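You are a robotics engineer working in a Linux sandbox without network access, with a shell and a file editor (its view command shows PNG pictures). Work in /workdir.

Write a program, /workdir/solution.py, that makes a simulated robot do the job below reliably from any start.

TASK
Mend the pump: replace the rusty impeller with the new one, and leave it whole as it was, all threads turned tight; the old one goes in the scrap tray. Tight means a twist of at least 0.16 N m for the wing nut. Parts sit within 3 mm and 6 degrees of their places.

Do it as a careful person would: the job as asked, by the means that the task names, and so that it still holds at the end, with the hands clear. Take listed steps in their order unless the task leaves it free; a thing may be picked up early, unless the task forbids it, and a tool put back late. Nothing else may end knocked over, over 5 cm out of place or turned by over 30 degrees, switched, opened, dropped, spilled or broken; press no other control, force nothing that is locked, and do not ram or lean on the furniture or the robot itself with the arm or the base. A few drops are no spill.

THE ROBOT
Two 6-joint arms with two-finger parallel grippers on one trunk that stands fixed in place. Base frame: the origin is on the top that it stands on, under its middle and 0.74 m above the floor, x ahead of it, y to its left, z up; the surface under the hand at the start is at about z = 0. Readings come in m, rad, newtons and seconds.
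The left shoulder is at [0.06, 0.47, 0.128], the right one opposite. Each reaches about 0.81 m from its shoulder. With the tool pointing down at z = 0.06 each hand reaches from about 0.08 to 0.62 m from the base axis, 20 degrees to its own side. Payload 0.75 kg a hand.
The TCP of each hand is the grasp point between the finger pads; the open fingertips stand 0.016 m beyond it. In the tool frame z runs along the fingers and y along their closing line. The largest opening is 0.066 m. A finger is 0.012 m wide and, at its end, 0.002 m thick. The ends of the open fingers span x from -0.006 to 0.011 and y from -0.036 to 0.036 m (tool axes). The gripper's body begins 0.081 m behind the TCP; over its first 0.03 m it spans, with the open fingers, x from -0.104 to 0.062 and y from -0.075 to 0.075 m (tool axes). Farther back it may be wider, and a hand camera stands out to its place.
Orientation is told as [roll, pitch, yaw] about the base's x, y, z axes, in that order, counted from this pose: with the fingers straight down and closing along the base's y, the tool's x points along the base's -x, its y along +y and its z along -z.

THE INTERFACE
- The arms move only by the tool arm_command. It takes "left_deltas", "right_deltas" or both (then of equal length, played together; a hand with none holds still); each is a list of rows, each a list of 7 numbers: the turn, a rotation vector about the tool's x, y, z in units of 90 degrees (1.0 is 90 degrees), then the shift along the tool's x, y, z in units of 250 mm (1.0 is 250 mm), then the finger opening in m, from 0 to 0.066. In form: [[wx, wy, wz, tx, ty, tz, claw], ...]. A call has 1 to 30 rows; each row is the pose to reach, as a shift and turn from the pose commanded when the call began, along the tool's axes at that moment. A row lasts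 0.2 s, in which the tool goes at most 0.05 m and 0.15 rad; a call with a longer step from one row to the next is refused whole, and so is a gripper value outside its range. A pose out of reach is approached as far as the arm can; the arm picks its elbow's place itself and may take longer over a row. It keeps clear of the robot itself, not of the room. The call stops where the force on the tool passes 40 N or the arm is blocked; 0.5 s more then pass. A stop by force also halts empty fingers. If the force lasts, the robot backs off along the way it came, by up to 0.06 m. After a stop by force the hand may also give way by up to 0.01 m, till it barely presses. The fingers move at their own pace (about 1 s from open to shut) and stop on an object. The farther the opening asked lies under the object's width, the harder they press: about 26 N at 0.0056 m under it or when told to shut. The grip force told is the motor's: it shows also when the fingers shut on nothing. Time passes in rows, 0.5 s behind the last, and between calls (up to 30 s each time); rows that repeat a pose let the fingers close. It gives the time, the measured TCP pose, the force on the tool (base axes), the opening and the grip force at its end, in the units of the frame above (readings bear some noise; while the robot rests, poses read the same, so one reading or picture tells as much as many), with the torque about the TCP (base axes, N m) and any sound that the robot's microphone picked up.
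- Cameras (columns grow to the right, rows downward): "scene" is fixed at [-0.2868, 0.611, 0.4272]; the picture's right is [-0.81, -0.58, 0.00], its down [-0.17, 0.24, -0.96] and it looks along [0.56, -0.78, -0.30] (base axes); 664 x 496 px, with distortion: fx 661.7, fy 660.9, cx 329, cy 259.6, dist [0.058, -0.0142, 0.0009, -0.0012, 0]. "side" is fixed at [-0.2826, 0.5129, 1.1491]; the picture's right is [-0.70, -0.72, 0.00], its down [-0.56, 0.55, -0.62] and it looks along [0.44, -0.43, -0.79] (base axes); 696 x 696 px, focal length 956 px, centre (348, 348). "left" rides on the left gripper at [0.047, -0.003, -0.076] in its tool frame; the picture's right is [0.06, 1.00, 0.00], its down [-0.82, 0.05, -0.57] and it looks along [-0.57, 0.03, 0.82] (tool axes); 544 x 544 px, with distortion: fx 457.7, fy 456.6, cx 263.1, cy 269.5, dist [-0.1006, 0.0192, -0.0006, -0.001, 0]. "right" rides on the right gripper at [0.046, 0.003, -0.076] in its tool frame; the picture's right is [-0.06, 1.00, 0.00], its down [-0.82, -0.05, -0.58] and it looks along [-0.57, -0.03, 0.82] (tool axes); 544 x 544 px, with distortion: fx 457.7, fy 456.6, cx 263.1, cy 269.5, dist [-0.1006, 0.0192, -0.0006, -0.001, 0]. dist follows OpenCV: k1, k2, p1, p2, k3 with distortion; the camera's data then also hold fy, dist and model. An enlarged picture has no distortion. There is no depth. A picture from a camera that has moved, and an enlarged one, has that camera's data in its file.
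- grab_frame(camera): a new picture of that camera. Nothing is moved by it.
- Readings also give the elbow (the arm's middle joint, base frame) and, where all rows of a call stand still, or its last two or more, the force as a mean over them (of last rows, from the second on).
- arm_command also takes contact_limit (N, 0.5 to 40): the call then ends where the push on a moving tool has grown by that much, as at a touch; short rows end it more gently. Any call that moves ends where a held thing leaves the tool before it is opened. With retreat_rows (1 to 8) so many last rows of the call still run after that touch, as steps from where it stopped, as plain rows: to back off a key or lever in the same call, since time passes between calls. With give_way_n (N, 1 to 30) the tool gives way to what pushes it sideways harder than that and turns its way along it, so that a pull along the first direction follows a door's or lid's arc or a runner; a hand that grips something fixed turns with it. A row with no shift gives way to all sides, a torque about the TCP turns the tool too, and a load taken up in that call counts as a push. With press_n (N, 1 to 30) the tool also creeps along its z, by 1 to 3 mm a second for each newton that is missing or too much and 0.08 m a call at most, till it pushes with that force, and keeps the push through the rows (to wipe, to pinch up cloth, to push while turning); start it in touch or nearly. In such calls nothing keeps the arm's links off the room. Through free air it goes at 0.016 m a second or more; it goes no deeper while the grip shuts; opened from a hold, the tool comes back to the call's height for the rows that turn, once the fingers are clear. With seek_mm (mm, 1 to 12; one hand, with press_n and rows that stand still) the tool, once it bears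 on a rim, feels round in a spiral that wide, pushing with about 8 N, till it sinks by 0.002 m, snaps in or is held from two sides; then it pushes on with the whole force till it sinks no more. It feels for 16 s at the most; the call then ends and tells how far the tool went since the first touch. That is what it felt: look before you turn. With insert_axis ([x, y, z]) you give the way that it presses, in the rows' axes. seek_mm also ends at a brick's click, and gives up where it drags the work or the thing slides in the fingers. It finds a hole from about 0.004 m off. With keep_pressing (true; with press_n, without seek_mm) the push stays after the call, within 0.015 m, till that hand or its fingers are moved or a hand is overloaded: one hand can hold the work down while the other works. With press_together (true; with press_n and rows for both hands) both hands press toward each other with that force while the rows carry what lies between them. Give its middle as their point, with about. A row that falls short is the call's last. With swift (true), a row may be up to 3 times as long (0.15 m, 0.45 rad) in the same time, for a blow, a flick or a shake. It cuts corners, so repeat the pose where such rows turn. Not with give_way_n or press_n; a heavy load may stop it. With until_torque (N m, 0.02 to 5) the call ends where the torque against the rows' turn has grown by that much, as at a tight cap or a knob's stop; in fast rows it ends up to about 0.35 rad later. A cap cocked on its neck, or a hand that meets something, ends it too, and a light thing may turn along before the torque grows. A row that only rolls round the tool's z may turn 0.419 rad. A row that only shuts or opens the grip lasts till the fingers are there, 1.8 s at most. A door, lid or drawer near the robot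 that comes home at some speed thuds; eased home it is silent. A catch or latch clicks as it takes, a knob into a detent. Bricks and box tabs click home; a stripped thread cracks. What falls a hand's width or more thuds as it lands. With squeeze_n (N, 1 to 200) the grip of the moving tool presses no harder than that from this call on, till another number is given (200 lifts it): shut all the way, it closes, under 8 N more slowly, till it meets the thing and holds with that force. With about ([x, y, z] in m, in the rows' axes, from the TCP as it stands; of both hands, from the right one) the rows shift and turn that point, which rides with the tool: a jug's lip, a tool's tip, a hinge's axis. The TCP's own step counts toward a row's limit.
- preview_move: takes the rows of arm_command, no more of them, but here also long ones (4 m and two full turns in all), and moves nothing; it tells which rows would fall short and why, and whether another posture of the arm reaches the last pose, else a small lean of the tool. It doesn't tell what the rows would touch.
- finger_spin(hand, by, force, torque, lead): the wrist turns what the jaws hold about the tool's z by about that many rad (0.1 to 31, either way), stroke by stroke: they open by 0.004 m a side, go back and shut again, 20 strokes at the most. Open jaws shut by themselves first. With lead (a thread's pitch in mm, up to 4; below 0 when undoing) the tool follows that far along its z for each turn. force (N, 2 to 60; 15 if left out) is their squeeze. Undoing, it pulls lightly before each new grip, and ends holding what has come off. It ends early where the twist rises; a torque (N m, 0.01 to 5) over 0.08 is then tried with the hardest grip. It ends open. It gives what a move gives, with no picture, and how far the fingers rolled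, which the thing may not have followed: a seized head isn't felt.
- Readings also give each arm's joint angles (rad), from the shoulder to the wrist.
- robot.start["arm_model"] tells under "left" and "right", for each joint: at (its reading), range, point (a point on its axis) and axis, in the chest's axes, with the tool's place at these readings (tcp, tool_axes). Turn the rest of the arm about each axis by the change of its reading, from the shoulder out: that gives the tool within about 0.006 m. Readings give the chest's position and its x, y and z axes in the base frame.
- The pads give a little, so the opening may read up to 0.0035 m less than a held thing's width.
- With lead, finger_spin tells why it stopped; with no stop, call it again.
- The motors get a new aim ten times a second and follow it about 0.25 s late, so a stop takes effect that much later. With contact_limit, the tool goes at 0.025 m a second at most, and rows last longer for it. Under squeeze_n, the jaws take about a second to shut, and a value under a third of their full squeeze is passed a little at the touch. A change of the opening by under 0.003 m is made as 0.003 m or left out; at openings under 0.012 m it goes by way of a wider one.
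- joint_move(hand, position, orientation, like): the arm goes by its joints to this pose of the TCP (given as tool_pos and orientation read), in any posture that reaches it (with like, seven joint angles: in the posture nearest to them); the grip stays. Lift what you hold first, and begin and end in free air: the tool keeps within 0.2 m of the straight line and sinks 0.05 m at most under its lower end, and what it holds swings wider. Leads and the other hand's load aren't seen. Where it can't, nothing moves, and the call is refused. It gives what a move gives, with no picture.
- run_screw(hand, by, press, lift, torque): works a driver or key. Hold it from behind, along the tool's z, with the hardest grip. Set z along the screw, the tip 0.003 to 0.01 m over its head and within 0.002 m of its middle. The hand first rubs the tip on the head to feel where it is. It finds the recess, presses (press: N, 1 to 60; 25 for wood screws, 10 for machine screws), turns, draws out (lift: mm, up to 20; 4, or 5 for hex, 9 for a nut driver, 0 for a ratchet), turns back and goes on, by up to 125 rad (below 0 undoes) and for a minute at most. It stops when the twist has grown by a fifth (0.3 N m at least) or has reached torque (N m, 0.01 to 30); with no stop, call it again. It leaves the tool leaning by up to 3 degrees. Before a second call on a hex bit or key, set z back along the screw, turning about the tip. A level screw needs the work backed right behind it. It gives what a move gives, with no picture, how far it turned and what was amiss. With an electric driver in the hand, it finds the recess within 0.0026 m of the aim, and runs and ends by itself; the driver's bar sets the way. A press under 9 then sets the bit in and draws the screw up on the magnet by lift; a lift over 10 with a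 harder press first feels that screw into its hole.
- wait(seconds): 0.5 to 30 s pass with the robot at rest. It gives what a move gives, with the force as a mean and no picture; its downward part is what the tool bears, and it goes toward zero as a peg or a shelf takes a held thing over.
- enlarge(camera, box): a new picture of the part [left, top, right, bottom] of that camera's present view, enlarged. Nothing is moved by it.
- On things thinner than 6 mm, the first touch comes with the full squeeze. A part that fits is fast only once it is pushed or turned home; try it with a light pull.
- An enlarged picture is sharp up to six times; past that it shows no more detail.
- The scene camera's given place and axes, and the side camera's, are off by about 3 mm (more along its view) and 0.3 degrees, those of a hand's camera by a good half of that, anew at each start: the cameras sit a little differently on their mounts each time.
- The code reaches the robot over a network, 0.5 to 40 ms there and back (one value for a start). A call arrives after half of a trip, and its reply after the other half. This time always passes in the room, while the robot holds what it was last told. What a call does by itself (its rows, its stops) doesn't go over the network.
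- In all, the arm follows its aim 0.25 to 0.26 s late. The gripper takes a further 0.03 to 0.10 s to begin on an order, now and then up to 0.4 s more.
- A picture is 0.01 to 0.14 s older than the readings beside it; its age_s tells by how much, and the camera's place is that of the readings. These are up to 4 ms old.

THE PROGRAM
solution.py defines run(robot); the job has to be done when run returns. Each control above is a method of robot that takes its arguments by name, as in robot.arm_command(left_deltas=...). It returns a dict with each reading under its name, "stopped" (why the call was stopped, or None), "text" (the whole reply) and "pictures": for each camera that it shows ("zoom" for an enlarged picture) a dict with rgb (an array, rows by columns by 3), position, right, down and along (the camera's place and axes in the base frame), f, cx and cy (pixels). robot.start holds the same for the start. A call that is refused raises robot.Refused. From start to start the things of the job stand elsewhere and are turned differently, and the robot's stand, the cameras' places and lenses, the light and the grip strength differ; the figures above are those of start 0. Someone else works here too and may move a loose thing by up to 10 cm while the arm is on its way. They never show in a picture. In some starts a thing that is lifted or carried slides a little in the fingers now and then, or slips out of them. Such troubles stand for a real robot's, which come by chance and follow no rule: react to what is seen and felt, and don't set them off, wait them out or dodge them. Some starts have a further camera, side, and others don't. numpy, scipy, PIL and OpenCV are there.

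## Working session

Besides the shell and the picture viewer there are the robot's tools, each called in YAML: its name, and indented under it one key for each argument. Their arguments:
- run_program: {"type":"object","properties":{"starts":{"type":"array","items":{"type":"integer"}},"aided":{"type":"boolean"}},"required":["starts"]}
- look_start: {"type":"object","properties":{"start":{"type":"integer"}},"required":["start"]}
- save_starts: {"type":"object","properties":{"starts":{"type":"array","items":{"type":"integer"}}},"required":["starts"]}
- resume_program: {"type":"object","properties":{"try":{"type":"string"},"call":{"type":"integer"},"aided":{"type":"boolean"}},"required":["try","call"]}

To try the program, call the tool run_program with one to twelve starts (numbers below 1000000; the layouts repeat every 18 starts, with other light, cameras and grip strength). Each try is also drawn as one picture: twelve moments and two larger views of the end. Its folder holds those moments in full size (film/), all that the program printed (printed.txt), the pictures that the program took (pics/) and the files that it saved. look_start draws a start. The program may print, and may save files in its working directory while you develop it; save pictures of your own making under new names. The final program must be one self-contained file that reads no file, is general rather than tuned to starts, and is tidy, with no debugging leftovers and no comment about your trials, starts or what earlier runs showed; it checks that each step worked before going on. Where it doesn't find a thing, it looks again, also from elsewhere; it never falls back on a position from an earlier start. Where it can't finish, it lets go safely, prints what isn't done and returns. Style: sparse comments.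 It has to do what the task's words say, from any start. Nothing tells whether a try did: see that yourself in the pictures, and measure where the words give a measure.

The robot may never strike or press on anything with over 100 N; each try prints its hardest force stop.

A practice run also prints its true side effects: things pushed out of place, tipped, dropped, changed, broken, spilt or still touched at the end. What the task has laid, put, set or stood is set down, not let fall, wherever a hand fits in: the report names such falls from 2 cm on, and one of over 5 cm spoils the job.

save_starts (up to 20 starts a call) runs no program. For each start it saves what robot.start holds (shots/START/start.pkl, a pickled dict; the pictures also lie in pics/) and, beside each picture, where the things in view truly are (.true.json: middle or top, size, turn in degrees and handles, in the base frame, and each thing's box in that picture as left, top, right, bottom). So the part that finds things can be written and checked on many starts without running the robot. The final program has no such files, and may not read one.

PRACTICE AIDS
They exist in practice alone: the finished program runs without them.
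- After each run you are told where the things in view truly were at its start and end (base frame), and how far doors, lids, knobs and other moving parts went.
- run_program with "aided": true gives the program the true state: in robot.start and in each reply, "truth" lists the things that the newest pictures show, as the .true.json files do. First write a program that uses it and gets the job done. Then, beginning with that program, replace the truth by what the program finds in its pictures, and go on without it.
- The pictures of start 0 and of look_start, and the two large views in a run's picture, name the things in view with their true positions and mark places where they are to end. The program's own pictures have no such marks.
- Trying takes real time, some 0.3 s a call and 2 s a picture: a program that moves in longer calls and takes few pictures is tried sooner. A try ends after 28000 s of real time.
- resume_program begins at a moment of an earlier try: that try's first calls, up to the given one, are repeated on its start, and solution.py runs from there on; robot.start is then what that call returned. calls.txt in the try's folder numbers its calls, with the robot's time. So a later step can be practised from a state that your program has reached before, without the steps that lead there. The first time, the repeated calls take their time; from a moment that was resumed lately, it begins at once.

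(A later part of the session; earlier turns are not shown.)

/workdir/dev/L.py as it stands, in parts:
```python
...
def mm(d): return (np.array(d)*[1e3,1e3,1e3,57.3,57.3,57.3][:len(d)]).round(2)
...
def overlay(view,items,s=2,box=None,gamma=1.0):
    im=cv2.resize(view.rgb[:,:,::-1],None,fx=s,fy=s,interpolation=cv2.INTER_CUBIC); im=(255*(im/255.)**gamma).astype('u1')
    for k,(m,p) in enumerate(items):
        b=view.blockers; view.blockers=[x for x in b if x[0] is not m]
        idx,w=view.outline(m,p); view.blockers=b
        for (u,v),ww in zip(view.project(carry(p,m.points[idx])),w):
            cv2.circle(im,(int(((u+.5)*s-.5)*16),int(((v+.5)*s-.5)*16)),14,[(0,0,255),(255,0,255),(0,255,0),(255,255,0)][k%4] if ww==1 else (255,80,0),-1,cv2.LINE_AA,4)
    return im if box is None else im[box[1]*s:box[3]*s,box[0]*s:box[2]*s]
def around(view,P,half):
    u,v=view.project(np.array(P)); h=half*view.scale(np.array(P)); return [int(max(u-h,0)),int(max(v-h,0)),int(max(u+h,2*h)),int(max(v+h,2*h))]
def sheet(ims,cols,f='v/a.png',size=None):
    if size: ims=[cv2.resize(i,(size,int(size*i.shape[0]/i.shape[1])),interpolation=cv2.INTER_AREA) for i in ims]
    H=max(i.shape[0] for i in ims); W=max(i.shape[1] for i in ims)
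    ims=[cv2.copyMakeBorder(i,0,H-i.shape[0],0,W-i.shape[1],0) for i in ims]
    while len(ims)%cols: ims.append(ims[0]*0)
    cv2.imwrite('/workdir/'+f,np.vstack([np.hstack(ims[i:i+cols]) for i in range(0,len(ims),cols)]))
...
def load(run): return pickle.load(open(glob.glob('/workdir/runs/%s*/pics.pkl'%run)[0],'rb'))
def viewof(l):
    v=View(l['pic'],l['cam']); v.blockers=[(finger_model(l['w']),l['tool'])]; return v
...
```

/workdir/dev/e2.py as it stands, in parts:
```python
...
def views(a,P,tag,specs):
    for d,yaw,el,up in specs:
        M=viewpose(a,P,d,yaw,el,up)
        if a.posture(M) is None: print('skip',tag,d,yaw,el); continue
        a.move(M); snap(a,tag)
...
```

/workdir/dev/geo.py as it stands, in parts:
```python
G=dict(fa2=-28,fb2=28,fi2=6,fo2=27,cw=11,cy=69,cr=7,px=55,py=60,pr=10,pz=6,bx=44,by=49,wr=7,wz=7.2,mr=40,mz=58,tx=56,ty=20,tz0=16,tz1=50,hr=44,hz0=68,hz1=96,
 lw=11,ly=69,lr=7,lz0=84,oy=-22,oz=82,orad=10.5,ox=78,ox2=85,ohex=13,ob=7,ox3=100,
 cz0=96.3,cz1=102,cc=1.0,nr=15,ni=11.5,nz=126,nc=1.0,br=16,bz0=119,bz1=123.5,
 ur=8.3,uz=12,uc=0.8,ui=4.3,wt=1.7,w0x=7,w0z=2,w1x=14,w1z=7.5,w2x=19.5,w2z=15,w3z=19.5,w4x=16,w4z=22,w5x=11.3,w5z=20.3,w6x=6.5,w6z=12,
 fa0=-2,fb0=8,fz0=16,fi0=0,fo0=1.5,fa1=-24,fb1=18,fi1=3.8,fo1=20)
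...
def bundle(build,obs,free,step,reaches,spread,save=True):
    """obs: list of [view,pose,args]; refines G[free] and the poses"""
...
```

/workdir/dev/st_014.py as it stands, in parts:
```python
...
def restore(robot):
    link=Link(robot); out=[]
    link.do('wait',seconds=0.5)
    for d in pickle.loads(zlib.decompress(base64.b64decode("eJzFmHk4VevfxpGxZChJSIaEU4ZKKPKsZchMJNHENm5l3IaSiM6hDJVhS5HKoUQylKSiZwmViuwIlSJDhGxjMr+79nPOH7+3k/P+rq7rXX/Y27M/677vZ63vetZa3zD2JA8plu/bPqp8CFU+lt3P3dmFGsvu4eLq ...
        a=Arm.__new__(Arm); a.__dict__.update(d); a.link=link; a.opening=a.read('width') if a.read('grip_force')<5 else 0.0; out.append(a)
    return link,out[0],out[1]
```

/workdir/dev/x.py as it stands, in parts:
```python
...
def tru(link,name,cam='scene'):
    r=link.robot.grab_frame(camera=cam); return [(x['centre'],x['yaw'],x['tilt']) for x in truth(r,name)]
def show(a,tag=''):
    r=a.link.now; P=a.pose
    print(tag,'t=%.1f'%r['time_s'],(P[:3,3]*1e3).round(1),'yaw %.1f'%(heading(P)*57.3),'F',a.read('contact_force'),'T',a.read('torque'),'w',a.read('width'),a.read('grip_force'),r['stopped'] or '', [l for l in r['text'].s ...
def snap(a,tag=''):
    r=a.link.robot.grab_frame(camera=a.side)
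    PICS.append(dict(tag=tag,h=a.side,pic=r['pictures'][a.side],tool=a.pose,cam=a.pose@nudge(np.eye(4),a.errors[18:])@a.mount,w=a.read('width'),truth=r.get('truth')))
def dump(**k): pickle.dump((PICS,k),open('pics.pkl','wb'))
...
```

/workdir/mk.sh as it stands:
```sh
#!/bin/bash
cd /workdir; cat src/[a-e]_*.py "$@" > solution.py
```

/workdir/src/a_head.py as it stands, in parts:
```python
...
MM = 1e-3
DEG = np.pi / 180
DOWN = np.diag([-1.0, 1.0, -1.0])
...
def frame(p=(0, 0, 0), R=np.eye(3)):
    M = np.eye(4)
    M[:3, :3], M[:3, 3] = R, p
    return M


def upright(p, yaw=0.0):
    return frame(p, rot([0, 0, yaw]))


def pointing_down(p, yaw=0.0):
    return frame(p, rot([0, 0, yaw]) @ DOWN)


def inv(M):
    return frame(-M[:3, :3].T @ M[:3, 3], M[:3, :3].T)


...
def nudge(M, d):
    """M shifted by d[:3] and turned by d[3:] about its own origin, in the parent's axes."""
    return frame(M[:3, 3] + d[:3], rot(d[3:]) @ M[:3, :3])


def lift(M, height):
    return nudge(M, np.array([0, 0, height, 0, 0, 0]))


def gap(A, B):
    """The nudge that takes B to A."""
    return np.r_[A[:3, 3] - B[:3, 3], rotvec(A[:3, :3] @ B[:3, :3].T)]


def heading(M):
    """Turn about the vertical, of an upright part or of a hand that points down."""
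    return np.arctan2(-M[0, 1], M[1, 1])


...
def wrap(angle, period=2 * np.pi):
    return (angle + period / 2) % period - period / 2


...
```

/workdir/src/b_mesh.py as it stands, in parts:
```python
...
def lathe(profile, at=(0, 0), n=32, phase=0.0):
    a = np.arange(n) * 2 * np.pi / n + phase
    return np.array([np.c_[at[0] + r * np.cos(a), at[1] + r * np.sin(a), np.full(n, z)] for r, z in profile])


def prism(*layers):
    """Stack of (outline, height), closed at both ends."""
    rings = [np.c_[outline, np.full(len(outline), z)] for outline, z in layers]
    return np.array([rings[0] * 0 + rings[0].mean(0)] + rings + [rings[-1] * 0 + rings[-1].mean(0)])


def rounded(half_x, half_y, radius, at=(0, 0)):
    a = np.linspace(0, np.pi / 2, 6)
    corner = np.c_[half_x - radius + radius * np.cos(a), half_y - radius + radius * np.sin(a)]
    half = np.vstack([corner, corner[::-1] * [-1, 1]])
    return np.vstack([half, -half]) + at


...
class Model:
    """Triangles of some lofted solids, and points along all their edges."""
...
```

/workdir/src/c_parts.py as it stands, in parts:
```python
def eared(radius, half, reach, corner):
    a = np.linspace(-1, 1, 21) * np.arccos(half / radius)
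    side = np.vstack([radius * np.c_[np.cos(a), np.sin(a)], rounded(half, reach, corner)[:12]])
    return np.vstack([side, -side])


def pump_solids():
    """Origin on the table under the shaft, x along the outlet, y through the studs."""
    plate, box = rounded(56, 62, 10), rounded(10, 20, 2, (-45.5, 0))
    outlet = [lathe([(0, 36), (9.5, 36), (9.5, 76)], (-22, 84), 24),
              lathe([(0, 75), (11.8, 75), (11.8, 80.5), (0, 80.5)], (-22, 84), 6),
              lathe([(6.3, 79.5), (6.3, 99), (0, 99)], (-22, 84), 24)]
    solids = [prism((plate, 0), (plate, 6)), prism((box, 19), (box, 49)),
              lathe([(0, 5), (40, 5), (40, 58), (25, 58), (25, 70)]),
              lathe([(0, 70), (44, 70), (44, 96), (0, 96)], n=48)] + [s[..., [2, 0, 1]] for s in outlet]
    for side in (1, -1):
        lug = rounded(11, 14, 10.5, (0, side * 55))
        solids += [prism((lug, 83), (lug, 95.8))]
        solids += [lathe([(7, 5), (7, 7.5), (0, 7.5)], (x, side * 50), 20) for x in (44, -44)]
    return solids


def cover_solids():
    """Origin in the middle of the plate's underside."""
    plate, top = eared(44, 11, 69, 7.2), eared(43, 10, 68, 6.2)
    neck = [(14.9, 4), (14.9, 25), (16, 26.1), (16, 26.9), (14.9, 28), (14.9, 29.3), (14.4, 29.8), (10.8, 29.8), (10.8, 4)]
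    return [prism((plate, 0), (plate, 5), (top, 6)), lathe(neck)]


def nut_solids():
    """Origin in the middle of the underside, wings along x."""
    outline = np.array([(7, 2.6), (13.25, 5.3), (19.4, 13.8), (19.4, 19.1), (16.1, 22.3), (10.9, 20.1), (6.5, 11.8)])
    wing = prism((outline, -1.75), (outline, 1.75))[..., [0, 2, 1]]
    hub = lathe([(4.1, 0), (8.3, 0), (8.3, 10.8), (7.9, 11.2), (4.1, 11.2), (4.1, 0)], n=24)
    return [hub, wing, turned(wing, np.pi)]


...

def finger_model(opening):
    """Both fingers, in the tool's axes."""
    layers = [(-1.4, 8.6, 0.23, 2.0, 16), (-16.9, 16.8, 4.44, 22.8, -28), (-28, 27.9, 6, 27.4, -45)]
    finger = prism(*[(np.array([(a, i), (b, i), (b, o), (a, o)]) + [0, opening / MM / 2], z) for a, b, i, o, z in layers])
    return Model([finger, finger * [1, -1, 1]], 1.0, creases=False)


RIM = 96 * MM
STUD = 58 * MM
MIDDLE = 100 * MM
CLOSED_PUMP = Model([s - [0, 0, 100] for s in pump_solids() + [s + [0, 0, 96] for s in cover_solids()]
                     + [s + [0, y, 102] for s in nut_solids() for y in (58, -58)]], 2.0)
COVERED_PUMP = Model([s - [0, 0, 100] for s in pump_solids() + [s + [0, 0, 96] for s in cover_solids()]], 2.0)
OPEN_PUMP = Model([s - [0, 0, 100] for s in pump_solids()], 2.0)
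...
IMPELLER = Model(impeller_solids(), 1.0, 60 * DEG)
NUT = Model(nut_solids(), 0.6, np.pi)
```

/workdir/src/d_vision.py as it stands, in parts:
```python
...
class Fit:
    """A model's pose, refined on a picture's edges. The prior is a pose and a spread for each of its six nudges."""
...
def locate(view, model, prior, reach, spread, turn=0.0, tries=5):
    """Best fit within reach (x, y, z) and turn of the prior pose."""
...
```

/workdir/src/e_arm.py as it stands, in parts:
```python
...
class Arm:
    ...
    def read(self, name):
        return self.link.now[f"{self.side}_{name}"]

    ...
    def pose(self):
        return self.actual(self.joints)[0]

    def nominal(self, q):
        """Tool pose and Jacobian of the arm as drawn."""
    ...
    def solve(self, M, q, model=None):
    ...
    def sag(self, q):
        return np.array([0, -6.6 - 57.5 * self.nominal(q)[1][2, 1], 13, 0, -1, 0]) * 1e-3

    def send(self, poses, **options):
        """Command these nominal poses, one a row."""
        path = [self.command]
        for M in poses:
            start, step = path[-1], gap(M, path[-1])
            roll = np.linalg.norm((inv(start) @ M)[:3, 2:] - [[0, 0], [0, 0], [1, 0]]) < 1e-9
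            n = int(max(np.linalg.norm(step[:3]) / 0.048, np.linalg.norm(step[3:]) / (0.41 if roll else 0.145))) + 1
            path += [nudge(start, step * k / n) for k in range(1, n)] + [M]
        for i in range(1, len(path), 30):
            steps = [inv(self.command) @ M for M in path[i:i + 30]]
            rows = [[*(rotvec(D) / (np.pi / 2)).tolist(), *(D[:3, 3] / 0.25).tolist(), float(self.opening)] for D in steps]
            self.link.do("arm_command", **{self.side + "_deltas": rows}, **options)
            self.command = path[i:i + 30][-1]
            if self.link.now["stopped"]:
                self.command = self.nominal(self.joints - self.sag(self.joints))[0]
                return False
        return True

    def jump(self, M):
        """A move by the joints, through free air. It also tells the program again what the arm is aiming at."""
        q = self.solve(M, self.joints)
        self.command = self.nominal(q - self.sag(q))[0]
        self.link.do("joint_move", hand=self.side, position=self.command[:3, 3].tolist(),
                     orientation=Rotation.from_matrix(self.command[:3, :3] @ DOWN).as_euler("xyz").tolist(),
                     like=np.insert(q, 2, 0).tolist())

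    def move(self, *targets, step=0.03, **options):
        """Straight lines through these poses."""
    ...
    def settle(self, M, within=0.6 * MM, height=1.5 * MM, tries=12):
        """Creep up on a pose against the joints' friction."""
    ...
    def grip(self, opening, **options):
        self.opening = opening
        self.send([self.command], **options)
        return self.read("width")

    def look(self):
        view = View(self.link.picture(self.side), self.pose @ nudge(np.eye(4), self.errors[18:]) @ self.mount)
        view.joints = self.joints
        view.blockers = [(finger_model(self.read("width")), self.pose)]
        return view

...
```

View /workdir/v/a.png

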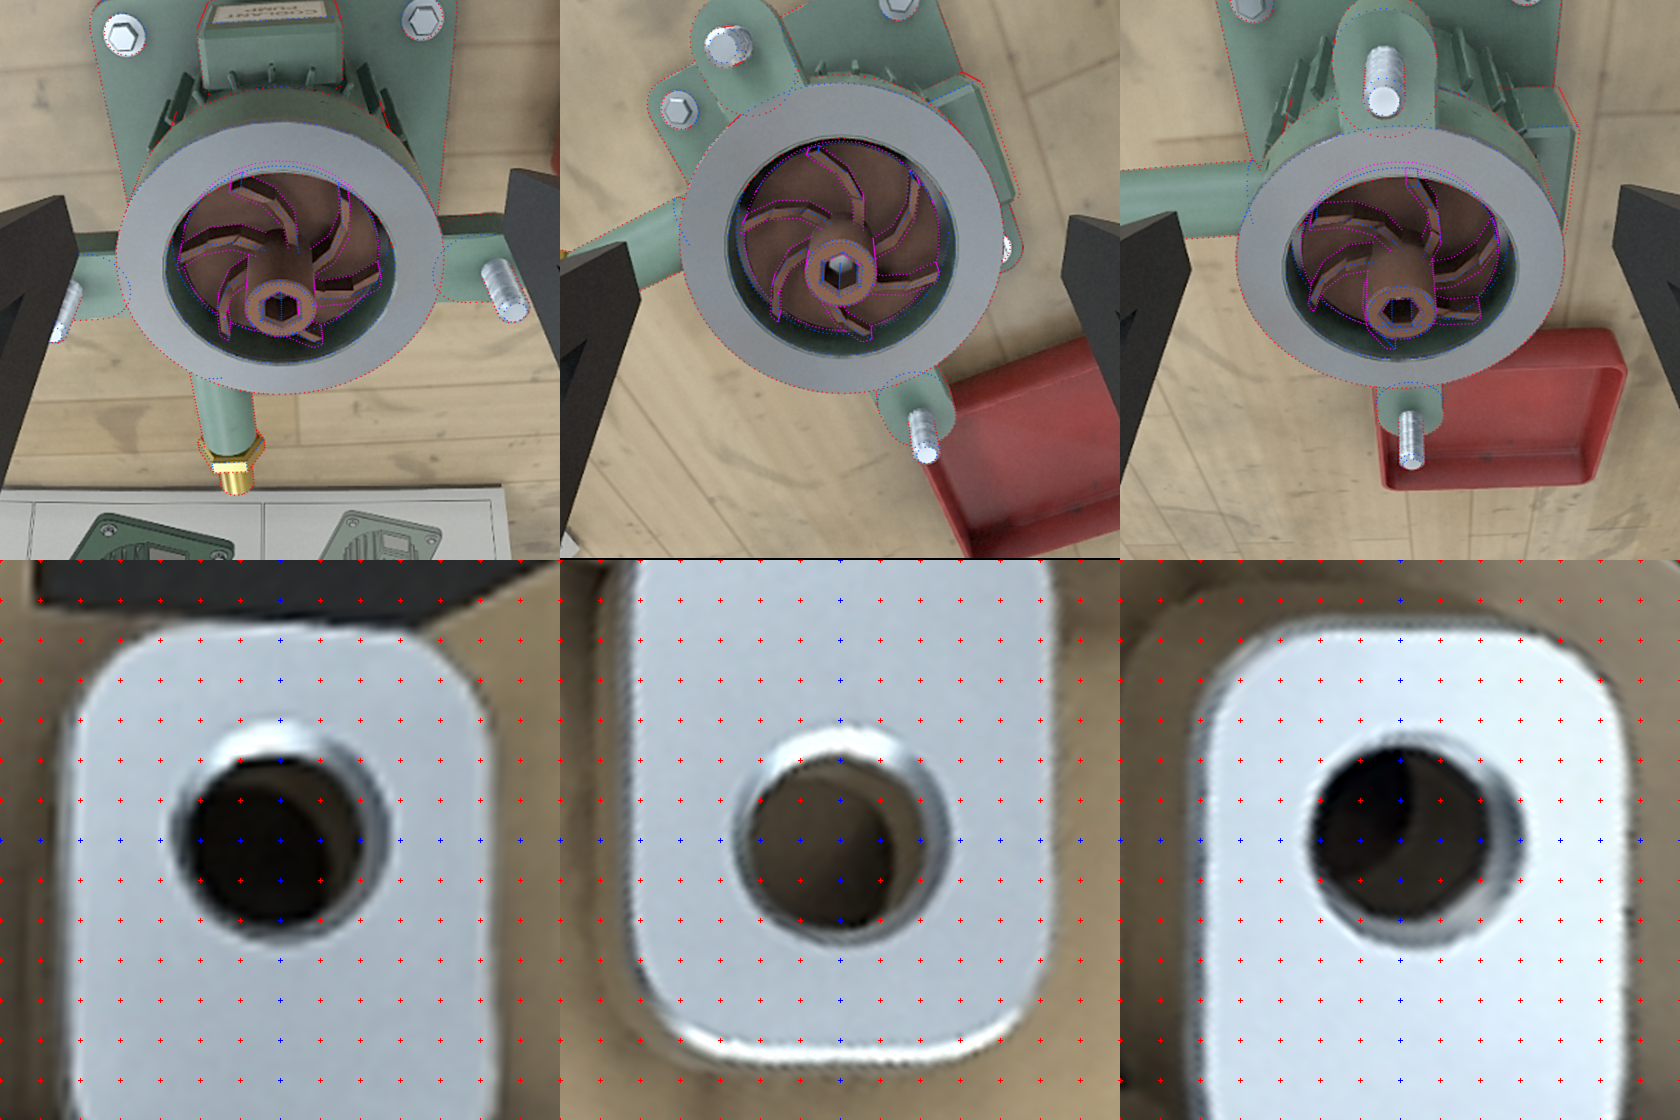

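```bash
cd /workdir; ls runs/014_start0/pics | grep -v json | grep -i zoom; python3 - <<'EOF'
exec(open('/workdir/dev/L.py').read())
L,k=load('014')
z=cv2.imread(glob.glob('runs/014_start0/pics/*zoom*.png')[0])
ims=[z]
for i,P,h in ((7,[0.31,-0.003,0.095],0.075),(18,[0.24,-0.269,0.01],0.075),(47,[0.271,0.153,0.01],0.09),(48,[0.271,0.153,0.01],0.09),(46,[0.271,0.153,0.01],0.09)):
    v=viewof(L[i]); ims.append(overlay(v,[],3,around(v,P,h),0.7))
sheet(ims,3,size=560)
EOF
```

```text
290_zoom.png
```

View /workdir/v/a.png

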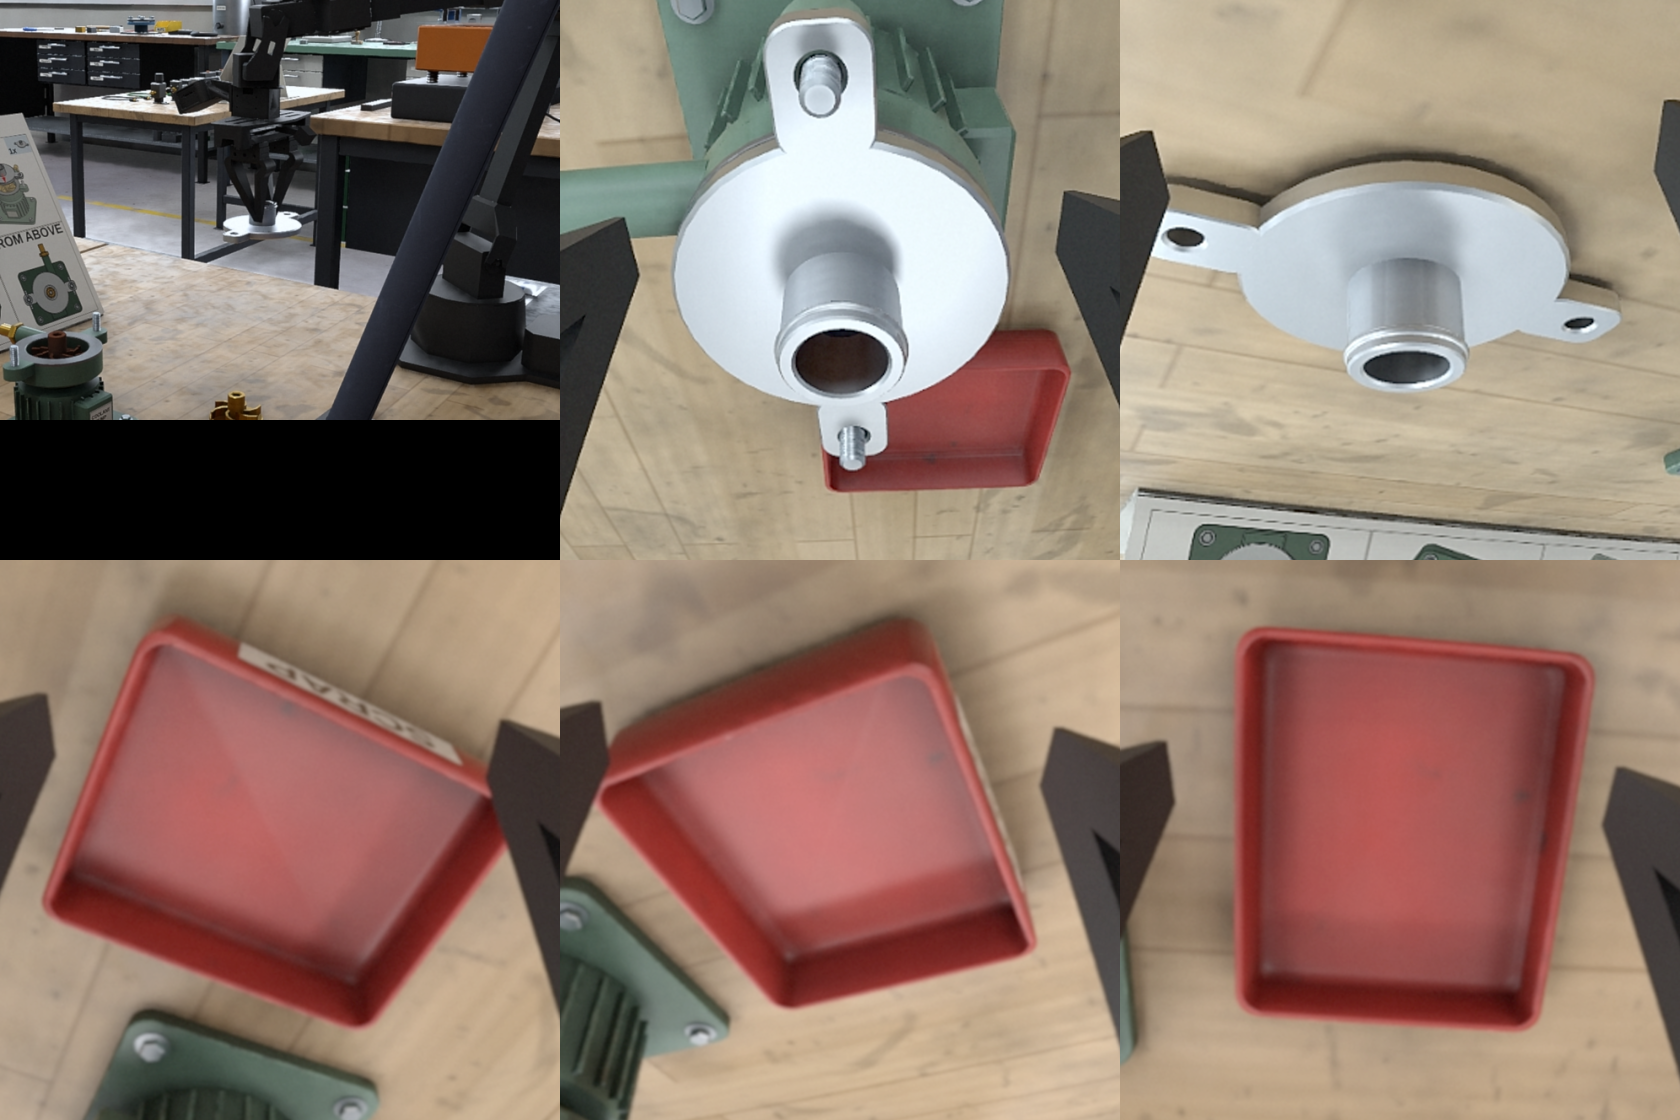

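```bash
cd /workdir; cat > dev/t8.py <<'EOF'
exec(open('/workdir/dev/L.py').read())
L,k=load('014')
G.update(dict(c0=95,c1=102,cc=1,cR=44,ho=4.6,ho2=5.4,ta=60,tb=50,tr=8,tz=28,tw=3,tf=4,tt=0))
def cov(g):
    g=type('g',(),g)
    plate, top = eared(g.cR, g.cw, g.cy, g.cr), eared(g.cR-g.cc, g.cw-g.cc, g.cy-g.cc, g.cr-g.cc)
    neck=[(g.nr,100),(g.nr,g.bz0),(g.br,g.bz0+g.br-g.nr),(g.br,g.bz1-g.br+g.nr),(g.nr,g.bz1),(g.nr,g.nz-g.nc),(g.nr-g.nc,g.nz),(g.ni,g.nz),(g.ni,100)]
    return [prism((plate,g.c0),(plate,g.c1-g.cc),(top,g.c1)),lathe(neck)]+[lathe([(g.ho2,g.c1+.01),(g.ho2-0.001,g.c1+.1),(g.ho,g.c1+.1),(g.ho,g.c1+.01)],(0,s*58),20) for s in (1,-1)]
C=upright([0.24,-0.269,-0.092]); obs=[[viewof(l),C,(),C] for l in L if l['tag']=='cover down']
bundle(cov,obs,'c0 cR cw cy cr nz ho ho2'.split(),1.0,[5,4,3,3,2,2,1.5,1.5],[.002,.002,.002,.002,.002,.01],save=False)
for o in obs: print(mm(gap(o[1],C)))
M=Model(cov(G),1.0); ims=[overlay(o[0],[(M,o[1])],3,around(o[0],[0.24,-0.269,0.01],0.075),0.9) for o in obs[1:4]]
def tray(g):
    g=type('g',(),g)
    R=lambda d,z:np.c_[rounded(g.ta-d,g.tb-d,g.tr-d),np.full(24,z)]
    return [np.array([R(g.tt,0),R(0,g.tz),R(g.tw,g.tz),R(g.tw+g.tt,g.tf),R(0,g.tf)*[0,0,1]])]
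T=upright([0.271,0.153,0],179*DEG); obs=[[viewof(l),T,(),T] for l in L if l['tag']=='tray']
bundle(tray,obs,'ta tb tr tz tw tf tt'.split(),1.5,[6,5,4,3,3,2,2,1.5,1.5],[.002,.002,.0005,.002,.002,.01],save=False)
for o in obs: print(mm(gap(o[1],T)))
M=Model(tray(G),1.5); ims+=[overlay(o[0],[(M,o[1])],3,around(o[0],[0.271,0.153,0.01],0.085),0.9) for o in obs[0:3]]
sheet(ims,3,size=500)
EOF
python3 dev/t8.py
```

```text
score 0.471 c0=95.22 cR=43.91 cw=11.38 cy=69.45 cr=7.80 nz=125.58 ho=4.44 ho2=4.50
[ 0.15 -0.22  0.73 -0.02  0.03 -0.21]
[ 0.48  0.33  1.47  0.1  -0.05 -0.35]
[-0.3   0.55  1.13 -0.04 -0.05 -0.39]
[-0.4   0.53  1.7   0.07 -0.04 -0.38]
score 0.413 ta=60.06 tb=49.91 tr=8.33 tz=26.97 tw=2.77 tf=4.26 tt=0.07
[ 0.33 -0.4   0.33 -0.07  0.03 -0.34]
[ 0.54  0.18 -0.73  0.11 -0.06 -0.4 ]
[-1.42 -1.13  0.22  0.    0.19 -0.41]
[-1.48 -0.27  0.12  0.09  0.05 -0.16]
```

View /workdir/v/a.png

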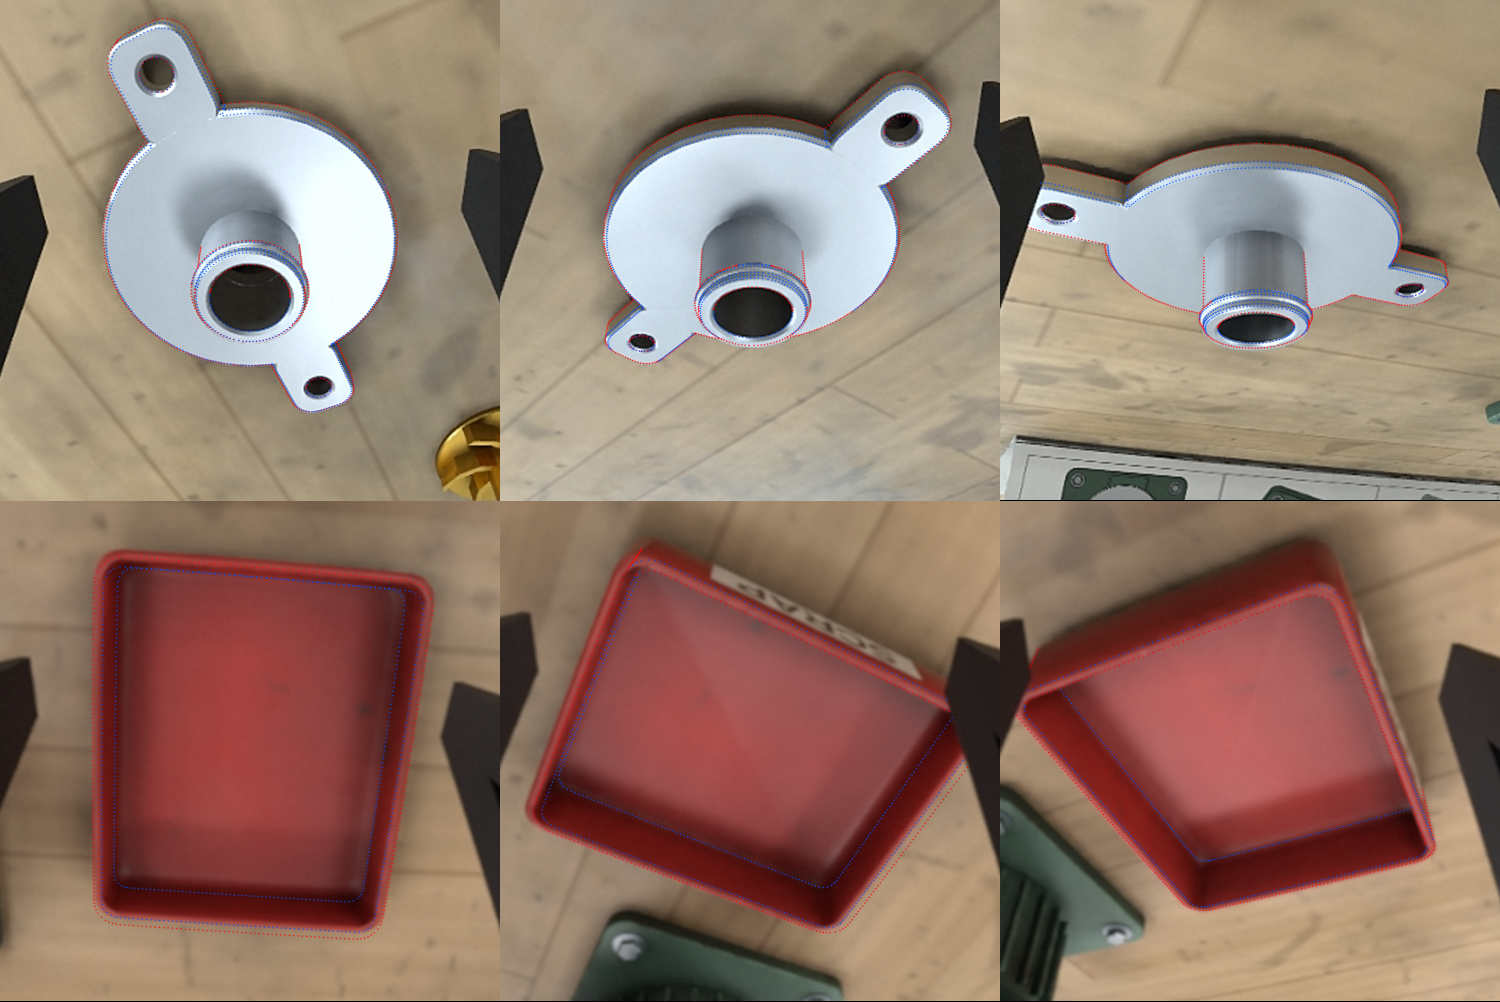

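```bash
cd /workdir; python3 - <<'EOF'
s=open('src/c_parts.py').read()
s=s.replace("lathe([(0, 70), (44, 70), (44, 96), (0, 96)], n=48)]","lathe([(0, 70), (43.9, 70), (43.9, 94), (30.8, 94), (30.8, 79), (0, 79)], n=48)]")
s=s.replace("""        lug = rounded(11, 14, 10.5, (0, side * 55))
        solids += [prism((lug, 83), (lug, 95.8))]
""","""        lug = np.vstack([rounded(11, 69, 10.7)[:12], [(-11, 38), (11, 38)]]) * side
        solids += [prism((lug, 83), (lug, 93.8)), lathe([(4, 93), (4, 112.3), (3, 113.3), (0, 113.3)], (0, side * 58), 16)]
""")
a=s.index('def cover_solids'); b=s.index('def nut_solids')
s=s[:a]+'''def cover_solids():
    """Origin in the middle of the underside, ears along y."""
    plate, top = eared(44, 11.2, 69.2, 7.6), eared(43, 10.2, 68.2, 6.6)
    neck = [(14.9, 8), (14.9, 29), (16, 30.1), (16, 30.9), (14.9, 32), (14.9, 33.3), (14.4, 33.8), (10.8, 33.8), (10.8, 8)]
    holes = [lathe([(4.5, 9.9), (4.5, 10.1), (0, 10.1)], (0, y), 20) for y in (58, -58)]
    return [prism((plate, 3), (plate, 9), (top, 10)), lathe(neck)] + holes


'''+s[b:]
s=s.replace('''def finger_model(opening):''','''def tray_solids():
    rings = [np.c_[rounded(60 - inset, 50 - inset, 8.3 - inset), np.full(24, z)] for inset, z in ((0, 0), (0, 27), (3, 27), (3, 4))]
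    return [np.array(rings + [rings[-1] * [0, 0, 1]])]


def finger_model(opening):''')
s=s.replace("[s + [0, 0, 96] for s in cover_solids()]\n","[s + [0, 0, 92] for s in cover_solids()[:2]]\n").replace("[s + [0, 0, 96] for s in cover_solids()]]","[s + [0, 0, 92] for s in cover_solids()]]")
s=s.replace('''NUT = Model''','''TRAY = Model(tray_solids(), 3.0, np.pi)
NUT = Model''').replace("RIM = 96 * MM\n","")
open('src/c_parts.py','w').write(s)
s=open('src/e_arm.py').read()
s=s.replace("self.command = self.nominal(self.joints - self.sag(self.joints))[0]","self.command = self.reading")
open('src/e_arm.py','w').write(s)
EOF
cat > dev/e3.py <<'EOF'
def run(robot):
    link,L,a=restore(robot); c=[0.31,-0.003]; P=upright([*c,MIDDLE]); S=upright([*c,0.08])
    def height(tag):
        a.grip(0.05); v=a.look(); v.blockers.append((IMPELLER,S)); p=Fit(v,OPEN_PUMP,P,P,[.002]*3+[.01]*3); v.blockers[1]=(OPEN_PUMP,p.pose)
        s=p.pose@inv(P)@S; f=locate(v,IMPELLER,lift(s,.002),(0,0,.006),[.0003,.0003,.01,.02,.02,.2],0.15)
        print('==',tag,'%.2f %.2f'%(p.score,f.score),mm(gap(f.pose,s)),tru(link,'rusty impeller','right')); return gap(f.pose,s)[2]
    G=pointing_down([c[0],c[1],0.109],0); a.jump(lift(G,0.06)); a.grip(0.035); a.settle(lift(G,0.03),1*MM); a.move(lift(G,0.001),step=0.01); a.settle(lift(G,0.0005),height=0.0008)
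    h=height('start')
    X=np.eye(6)
    modes={'twist':[X[5]*.13,-X[5]*.13]*5,
           'rockx':[X[3]*.07,-X[3]*.07]*5,
           'pushy':[X[1]*.012,-X[1]*.012]*5,
           'pushx':[X[0]*.02,-X[0]*.02]*5,
           'orbit':[(X[0]*np.cos(t)+X[1]*np.sin(t))*.015 for t in np.arange(24)*np.pi/3]}
    for name,ds in modes.items():
        a.move(lift(G,h+0.001)); a.settle(lift(G,h+0.0005),height=0.0008); a.grip(0); z=a.pose[2,3]
        q=a.joints; C=lift(a.nominal(q-a.sag(q))[0],0.011); a.send([C]*2); show(a,name)
        for i in range(0,len(ds),4):
            a.send([nudge(C,d) for d in ds[i:i+4] for _ in range(1 if name=='orbit' else 2)]+[C]); dz=a.pose[2,3]-z; show(a,'  %.1f'%(dz*1e3))
        a.move(a.pose); h=height(name)
    dump()
EOF
./mk.sh dev/x.py dev/st_014.py dev/e3.py
```

```text
(no output)
```

resume_program:
  try: "014_start0"
  call: 279
  aided: true

```text
start 0: the program ran to its end; ended at 453 s after 80 calls; force stops 0; side effects: none; picture: runs/017_start0/film.png
truly, at the start (base frame, m): new impeller middle [0.186, -0.137, 0.014], turned 3.0 degrees; pump cover middle [0.31, -0.003, 0.109], turned -90.0 degrees; wing nut middle [0.31, 0.055, 0.113], turned -90.0 degrees; wing nut middle [0.31, -0.061, 0.113], turned -90.0 degrees; rusty impeller middle [0.31, -0.003, 0.094], turned -90.0 degrees; scrap top [0.271, 0.153, 0.004], turned 179.0 degrees; scrap tray middle [0.271, 0.153, 0.014], turned 179.0 degrees; pump leaflet middle [0.614, -0.097, 0.133], turned -93.0 degrees
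truly, at the end (base frame, m): new impeller middle [0.186, -0.137, 0.014], turned 3.0 degrees; pump cover middle [0.24, -0.269, 0.017], turned -90.0 degrees; wing nut middle [0.103, 0.261, 0.011], turned 78.0 degrees; wing nut middle [0.101, -0.26, 0.011], turned 94.0 degrees; rusty impeller middle [0.31, -0.003, 0.1], turned -90.0 degrees; scrap top [0.271, 0.153, 0.004], turned 179.0 degrees; scrap tray middle [0.271, 0.153, 0.014], turned 179.0 degrees; pump leaflet middle [0.614, -0.097, 0.133], turned -93.0 degrees
9, -0.17] w 0.017 25.4  
  3.3 t=396.4 [309.1  -2.8 113.2] yaw -0.6 F [3.3, 5.3, -5.1] T [-0.1, -0.01, -0.14] w 0.017 25.9  
== twist 0.52 0.27 [ 0.29  0.02  0.51  0.06 -0.03  0.02] [([0.31, -0.003, 0.095], -90.0, 0)]
rockx t=401.6 [310.4  -2.7 111. ] yaw -0.0 F [-2.3, -5.2, -11.2] T [0.23, -0.15, 0.0] w 0.017 25.8  
  2.4 t=403.9 [310.5  -2.4 113.3] yaw 0.1 F [5.3, 8.4, -1.5] T [-0.21, 0.02, 0.01] w 0.017 25.6  
  4.3 t=406.2 [310.7  -2.4 115.2] yaw 0.0 F [4.6, 7.4, -0.2] T [-0.22, 0.04, -0.08] w 0.017 26.2  
  5.2 t=407.7 [310.8  -2.5 116.1] yaw 0.3 F [4.7, 7.9, 2.1] T [-0.24, 0.02, 0.05] w 0.017 26.2  
== rockx 0.52 0.26 [ 0.19 -0.03  2.58 -0.44 -0.13  1.3 ] [([0.31, -0.003, 0.097], -89.0, 1)]
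pushy t=413.6 [309.6  -3.  111.9] yaw -0.0 F [-1.8, -4.5, -12.2] T [0.27, -0.14, -0.02] w 0.017 25.6  
  1.9 t=415.9 [309.2  -3.2 113.6] yaw -0.1 F [-1.9, -4.1, -12.8] T [0.29, -0.12, 0.01] w 0.017 25.9  
  2.6 t=418.2 [309.3  -3.2 114.3] yaw 0.1 F [-2.2, -5.1, -15.6] T [0.29, -0.12, 0.02] w 0.017 26.3  
  3.4 t=419.8 [309.2  -3.1 115.1] yaw 0.1 F [-3.0, -6.0, -13.8] T [0.25, -0.15, 0.03] w 0.017 25.8  
== pushy 0.52 0.26 [ 0.2  -0.07  3.71  0.81 -0.78  2.17] [([0.31, -0.003, 0.098], -88.0, 1)]
pushx t=425.6 [309.6  -2.9 113.2] yaw 0.2 F [-3.1, -4.3, -14.8] T [0.24, -0.16, -0.03] w 0.017 25.5  
  1.9 t=427.9 [309.1  -3.1 115. ] yaw 0.0 F [-3.7, -5.9, -14.2] T [0.19, -0.19, -0.1] w 0.017 25.9  
  2.9 t=430.2 [309.1  -3.3 115.9] yaw -0.1 F [-2.8, -4.9, -14.8] T [0.24, -0.18, -0.11] w 0.017 25.8  
  3.4 t=431.8 [309.1  -3.2 116.4] yaw -0.1 F [-3.1, -5.4, -13.9] T [0.18, -0.19, -0.1] w 0.017 26.6  
== pushx 0.52 0.26 [-0.01 -0.17  5.45  0.33 -0.97  0.96] [([0.31, -0.003, 0.099], -89.0, 1)]
orbit t=442.1 [310.9  -3.1 115.4] yaw -0.1 F [-2.8, -3.8, -15.9] T [0.26, -0.16, -0.02] w 0.017 25.8  
  0.6 t=443.6 [311.3  -2.7 115.9] yaw -0.5 F [0.7, 0.8, -11.3] T [0.15, -0.21, -0.13] w 0.017 25.7  
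  1.7 t=445.1 [311.4  -2.3 117.1] yaw 0.2 F [4.7, 10.2, -1.0] T [-0.08, 0.13, 0.08] w 0.017 26.1  
  3.2 t=446.7 [310.4  -3.2 118.5] yaw 0.3 F [-3.8, -6.9, -13.8] T [0.19, -0.08, 0.05] w 0.017 25.5  
  3.7 t=448.2 [311.   -2.8 119. ] yaw -0.4 F [0.0, -0.8, -9.7] T [0.12, -0.18, -0.14] w 0.017 25.7  
  4.5 t=449.7 [311.3  -2.6 119.8] yaw 0.2 F [4.7, 8.9, 0.7] T [-0.07, 0.09, 0.06] w 0.017 26.0  
  4.9 t=451.2 [310.   -3.4 120.2] yaw 0.3 F [-2.5, -4.8, -12.7] T [0.26, -0.12, 0.1] w 0.017 26.3  
== orbit 0.51 0.30 [ 0.02  0.12  6.88  1.54 -1.63  0.34] [([0.31, -0.003, 0.1], -90.0, 3)]
```

```bash
cd /workdir; ls runs | tail -1; cat runs/017*/printed.txt
```

```text
017_start0
== start 0.52 0.24 [-0.25  0.02  0.22  0.06  0.41  0.97] [([0.31, -0.003, 0.094], -90.0, 0)]
twist t=388.9 [309.9  -3.  110. ] yaw -0.0 F [-1.7, -2.5, -14.9] T [0.22, -0.17, -0.03] w 0.017 26.0  
  2.3 t=391.8 [309.3  -2.8 112.2] yaw -0.6 F [-0.2, 0.7, -9.9] T [0.05, -0.11, -0.18] w 0.017 26.2  
  3.0 t=394.7 [309.1  -2.8 112.9] yaw -0.6 F [1.0, 1.5, -7.0] T [0.05, -0.09, -0.17] w 0.017 25.4  
  3.3 t=396.4 [309.1  -2.8 113.2] yaw -0.6 F [3.3, 5.3, -5.1] T [-0.1, -0.01, -0.14] w 0.017 25.9  
== twist 0.52 0.27 [ 0.29  0.02  0.51  0.06 -0.03  0.02] [([0.31, -0.003, 0.095], -90.0, 0)]
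rockx t=401.6 [310.4  -2.7 111. ] yaw -0.0 F [-2.3, -5.2, -11.2] T [0.23, -0.15, 0.0] w 0.017 25.8  
  2.4 t=403.9 [310.5  -2.4 113.3] yaw 0.1 F [5.3, 8.4, -1.5] T [-0.21, 0.02, 0.01] w 0.017 25.6  
  4.3 t=406.2 [310.7  -2.4 115.2] yaw 0.0 F [4.6, 7.4, -0.2] T [-0.22, 0.04, -0.08] w 0.017 26.2  
  5.2 t=407.7 [310.8  -2.5 116.1] yaw 0.3 F [4.7, 7.9, 2.1] T [-0.24, 0.02, 0.05] w 0.017 26.2  
== rockx 0.52 0.26 [ 0.19 -0.03  2.58 -0.44 -0.13  1.3 ] [([0.31, -0.003, 0.097], -89.0, 1)]
pushy t=413.6 [309.6  -3.  111.9] yaw -0.0 F [-1.8, -4.5, -12.2] T [0.27, -0.14, -0.02] w 0.017 25.6  
  1.9 t=415.9 [309.2  -3.2 113.6] yaw -0.1 F [-1.9, -4.1, -12.8] T [0.29, -0.12, 0.01] w 0.017 25.9  
  2.6 t=418.2 [309.3  -3.2 114.3] yaw 0.1 F [-2.2, -5.1, -15.6] T [0.29, -0.12, 0.02] w 0.017 26.3  
  3.4 t=419.8 [309.2  -3.1 115.1] yaw 0.1 F [-3.0, -6.0, -13.8] T [0.25, -0.15, 0.03] w 0.017 25.8  
== pushy 0.52 0.26 [ 0.2  -0.07  3.71  0.81 -0.78  2.17] [([0.31, -0.003, 0.098], -88.0, 1)]
pushx t=425.6 [309.6  -2.9 113.2] yaw 0.2 F [-3.1, -4.3, -14.8] T [0.24, -0.16, -0.03] w 0.017 25.5  
  1.9 t=427.9 [309.1  -3.1 115. ] yaw 0.0 F [-3.7, -5.9, -14.2] T [0.19, -0.19, -0.1] w 0.017 25.9  
  2.9 t=430.2 [309.1  -3.3 115.9] yaw -0.1 F [-2.8, -4.9, -14.8] T [0.24, -0.18, -0.11] w 0.017 25.8  
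  3.4 t=431.8 [309.1  -3.2 116.4] yaw -0.1 F [-3.1, -5.4, -13.9] T [0.18, -0.19, -0.1] w 0.017 26.6  
== pushx 0.52 0.26 [-0.01 -0.17  5.45  0.33 -0.97  0.96] [([0.31, -0.003, 0.099], -89.0, 1)]
orbit t=442.1 [310.9  -3.1 115.4] yaw -0.1 F [-2.8, -3.8, -15.9] T [0.26, -0.16, -0.02] w 0.017 25.8  
  0.6 t=443.6 [311.3  -2.7 115.9] yaw -0.5 F [0.7, 0.8, -11.3] T [0.15, -0.21, -0.13] w 0.017 25.7  
  1.7 t=445.1 [311.4  -2.3 117.1] yaw 0.2 F [4.7, 10.2, -1.0] T [-0.08, 0.13, 0.08] w 0.017 26.1  
  3.2 t=446.7 [310.4  -3.2 118.5] yaw 0.3 F [-3.8, -6.9, -13.8] T [0.19, -0.08, 0.05] w 0.017 25.5  
  3.7 t=448.2 [311.   -2.8 119. ] yaw -0.4 F [0.0, -0.8, -9.7] T [0.12, -0.18, -0.14] w 0.017 25.7  
  4.5 t=449.7 [311.3  -2.6 119.8] yaw 0.2 F [4.7, 8.9, 0.7] T [-0.07, 0.09, 0.06] w 0.017 26.0  
  4.9 t=451.2 [310.   -3.4 120.2] yaw 0.3 F [-2.5, -4.8, -12.7] T [0.26, -0.12, 0.1] w 0.017 26.3  
== orbit 0.51 0.30 [ 0.02  0.12  6.88  1.54 -1.63  0.34] [([0.31, -0.003, 0.1], -90.0, 3)]
```

```bash
cd /workdir; cat > dev/p.py <<'EOF'
def local(a,pumpmodel,P,held=None,grip=None,spread=None):
    v=a.look(); T=a.pose
    if held is not None:
        f=Fit(v,held,T@grip,T@grip,spread or [.002,.002,.002,.05,.05,.1],(8,6,4,3,2,1.5,1.5)); print('   held %.2f'%f.score,mm(gap(f.pose,T@grip))); grip=inv(T)@f.pose; v.blockers.append((held,f.pose))
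    p=Fit(v,pumpmodel,P,P,[.0006]*3+[.002]*3,(5,4,3,2,1.5,1.5)); print('   pump %.2f share %.2f'%(p.score,p.share),mm(gap(p.pose,P)))
    return p.pose,grip
def pick(a,model,pose,h,opening,yaw):
    G=pointing_down(pose[:3,3]+[0,0,h],yaw); a.grip(opening); a.move(lift(G,0.12),lift(G,0.045)); v=a.look()
    f=locate(v,model,pose,(.006,.006,.002),[.005,.005,.001,.005,.005,.3],0.3); print('   pick %.2f'%f.score,mm(gap(f.pose,pose))); pose=f.pose
    G=pointing_down(pose[:3,3]+[0,0,h],yaw+(wrap(heading(pose)-yaw,np.pi) if model is NUT else 0)); a.move(lift(G,0.02)); a.settle(lift(G,0.02),1*MM); a.move(G,step=0.01); a.settle(G,height=1*MM); w=a.grip(0); g=inv(a.pose)@pose; print('   width',w,mm(gap(a.pose,G))); a.move(lift(G,0.03),step=0.01); return g
def lower(a,T,depth,tag):
    for d in depth:
        a.move(lift(T,d),step=0.002); show(a,'%s %.1f: '%(tag,d*1e3)+str(mm(gap(a.pose,T))))
EOF
cat > dev/e3.py <<'EOF'
def run(robot):
    link,L,a=restore(robot); c=[0.31,-0.003]; P=upright([*c,MIDDLE]); S=upright([*c,0.08])
    def height(tag):
        a.grip(0.05); v=a.look(); v.blockers.append((OPEN_PUMP,P))
        f=locate(v,IMPELLER,lift(S,h),(0,0,.008),[.0003,.0003,.01,.02,.02,.2],0.15)
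        print('==',tag,'%.2f'%(f.score),mm(gap(f.pose,S)),tru(link,'rusty impeller','right')); return gap(f.pose,S)[2]
    G=pointing_down([c[0],c[1],0.109],0); a.jump(lift(G,0.06)); a.grip(0.035); a.settle(lift(G,0.03),1*MM); h=0
    X=np.eye(6); free=False
    for k in range(8):
        a.move(lift(G,h+0.001),step=0.01); a.settle(lift(G,h+0.0005),height=0.0008); a.grip(0); z=a.pose[2,3]
        for i in range(6):
            q=a.joints; C=lift(a.nominal(a.solve(frame([*c,a.pose[2,3]],DOWN),q)-a.sag(q))[0],0.010); z0=a.pose[2,3]
            a.send([C]+[nudge(C,d) for d in [X[3]*.09,-X[3]*.09]*2 for _ in range(2)]+[C]); dz=a.pose[2,3]-z; show(a,'  %.1f'%(dz*1e3))
            if a.pose[2,3]-z0>0.006 or link.now['stopped']: free=True; break
            if dz>0.007: break
        if free: break
        a.move(a.pose); h=height(k)
    print(tru(link,'rusty impeller','right'))
    a.move(lift(G,0.045),step=0.01); snap(a,'rusty held'); show(a)
    D=pointing_down([0.36,-0.17,0.032],0); a.move(lift(D,0.13),lift(D,0.02)); lower(a,D,[0.008,0.004,0.002,0],'down'); a.grip(0.04); a.move(lift(D,0.05)); a.grip(0.066)
    views(a,[0.36,-0.17,0.015],'rusty',[(0.16,0,15,10),(0.16,1.2,20,5),(0.16,0.5,45,0),(0.16,1.5,55,0)])
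    a.move(lift(D,0.17))
    views(a,P[:3,3]-[0,0,0.01],'empty',[(0.16,0,15,10),(0.16,0,35,5),(0.16,1.2,25,10),(0.16,1.57,45,5),(0.16,-0.9,15,10)])
    a.move(pointing_down([0.2,-0.15,0.2]))
    g=pick(a,IMPELLER,upright([0.186,-0.137,0],3*DEG),0.030,0.04,0.0)
    a.move(lift(a.pose,0.1),lift(S,0.035)@inv(g)); p,g=local(a,OPEN_PUMP,P,IMPELLER,g); snap(a,'new hover')
    T=p@inv(P)@S@inv(g); a.move(lift(T,0.02)); print(a.settle(lift(T,0.02),0.5*MM))
    lower(a,T,[.016,.013,.010,.007,.004,0,-.004,-.008],'imp'); print(tru(link,'new impeller','right')); snap(a,'new in')
    a.move(a.pose); a.grip(0.04); a.move(lift(T,0.04)); print(tru(link,'new impeller','right')); snap(a,'new in')
    for x in (L,a): x.link=None
    dump(arms=[dict(x.__dict__) for x in (L,a)])
EOF
sed -n '/^def views/,/^def run/p' dev/e2.py | head -n -1 >> dev/x.py
./mk.sh dev/x.py dev/p.py dev/st_014.py dev/e3.py
```

```text
(no output)
```

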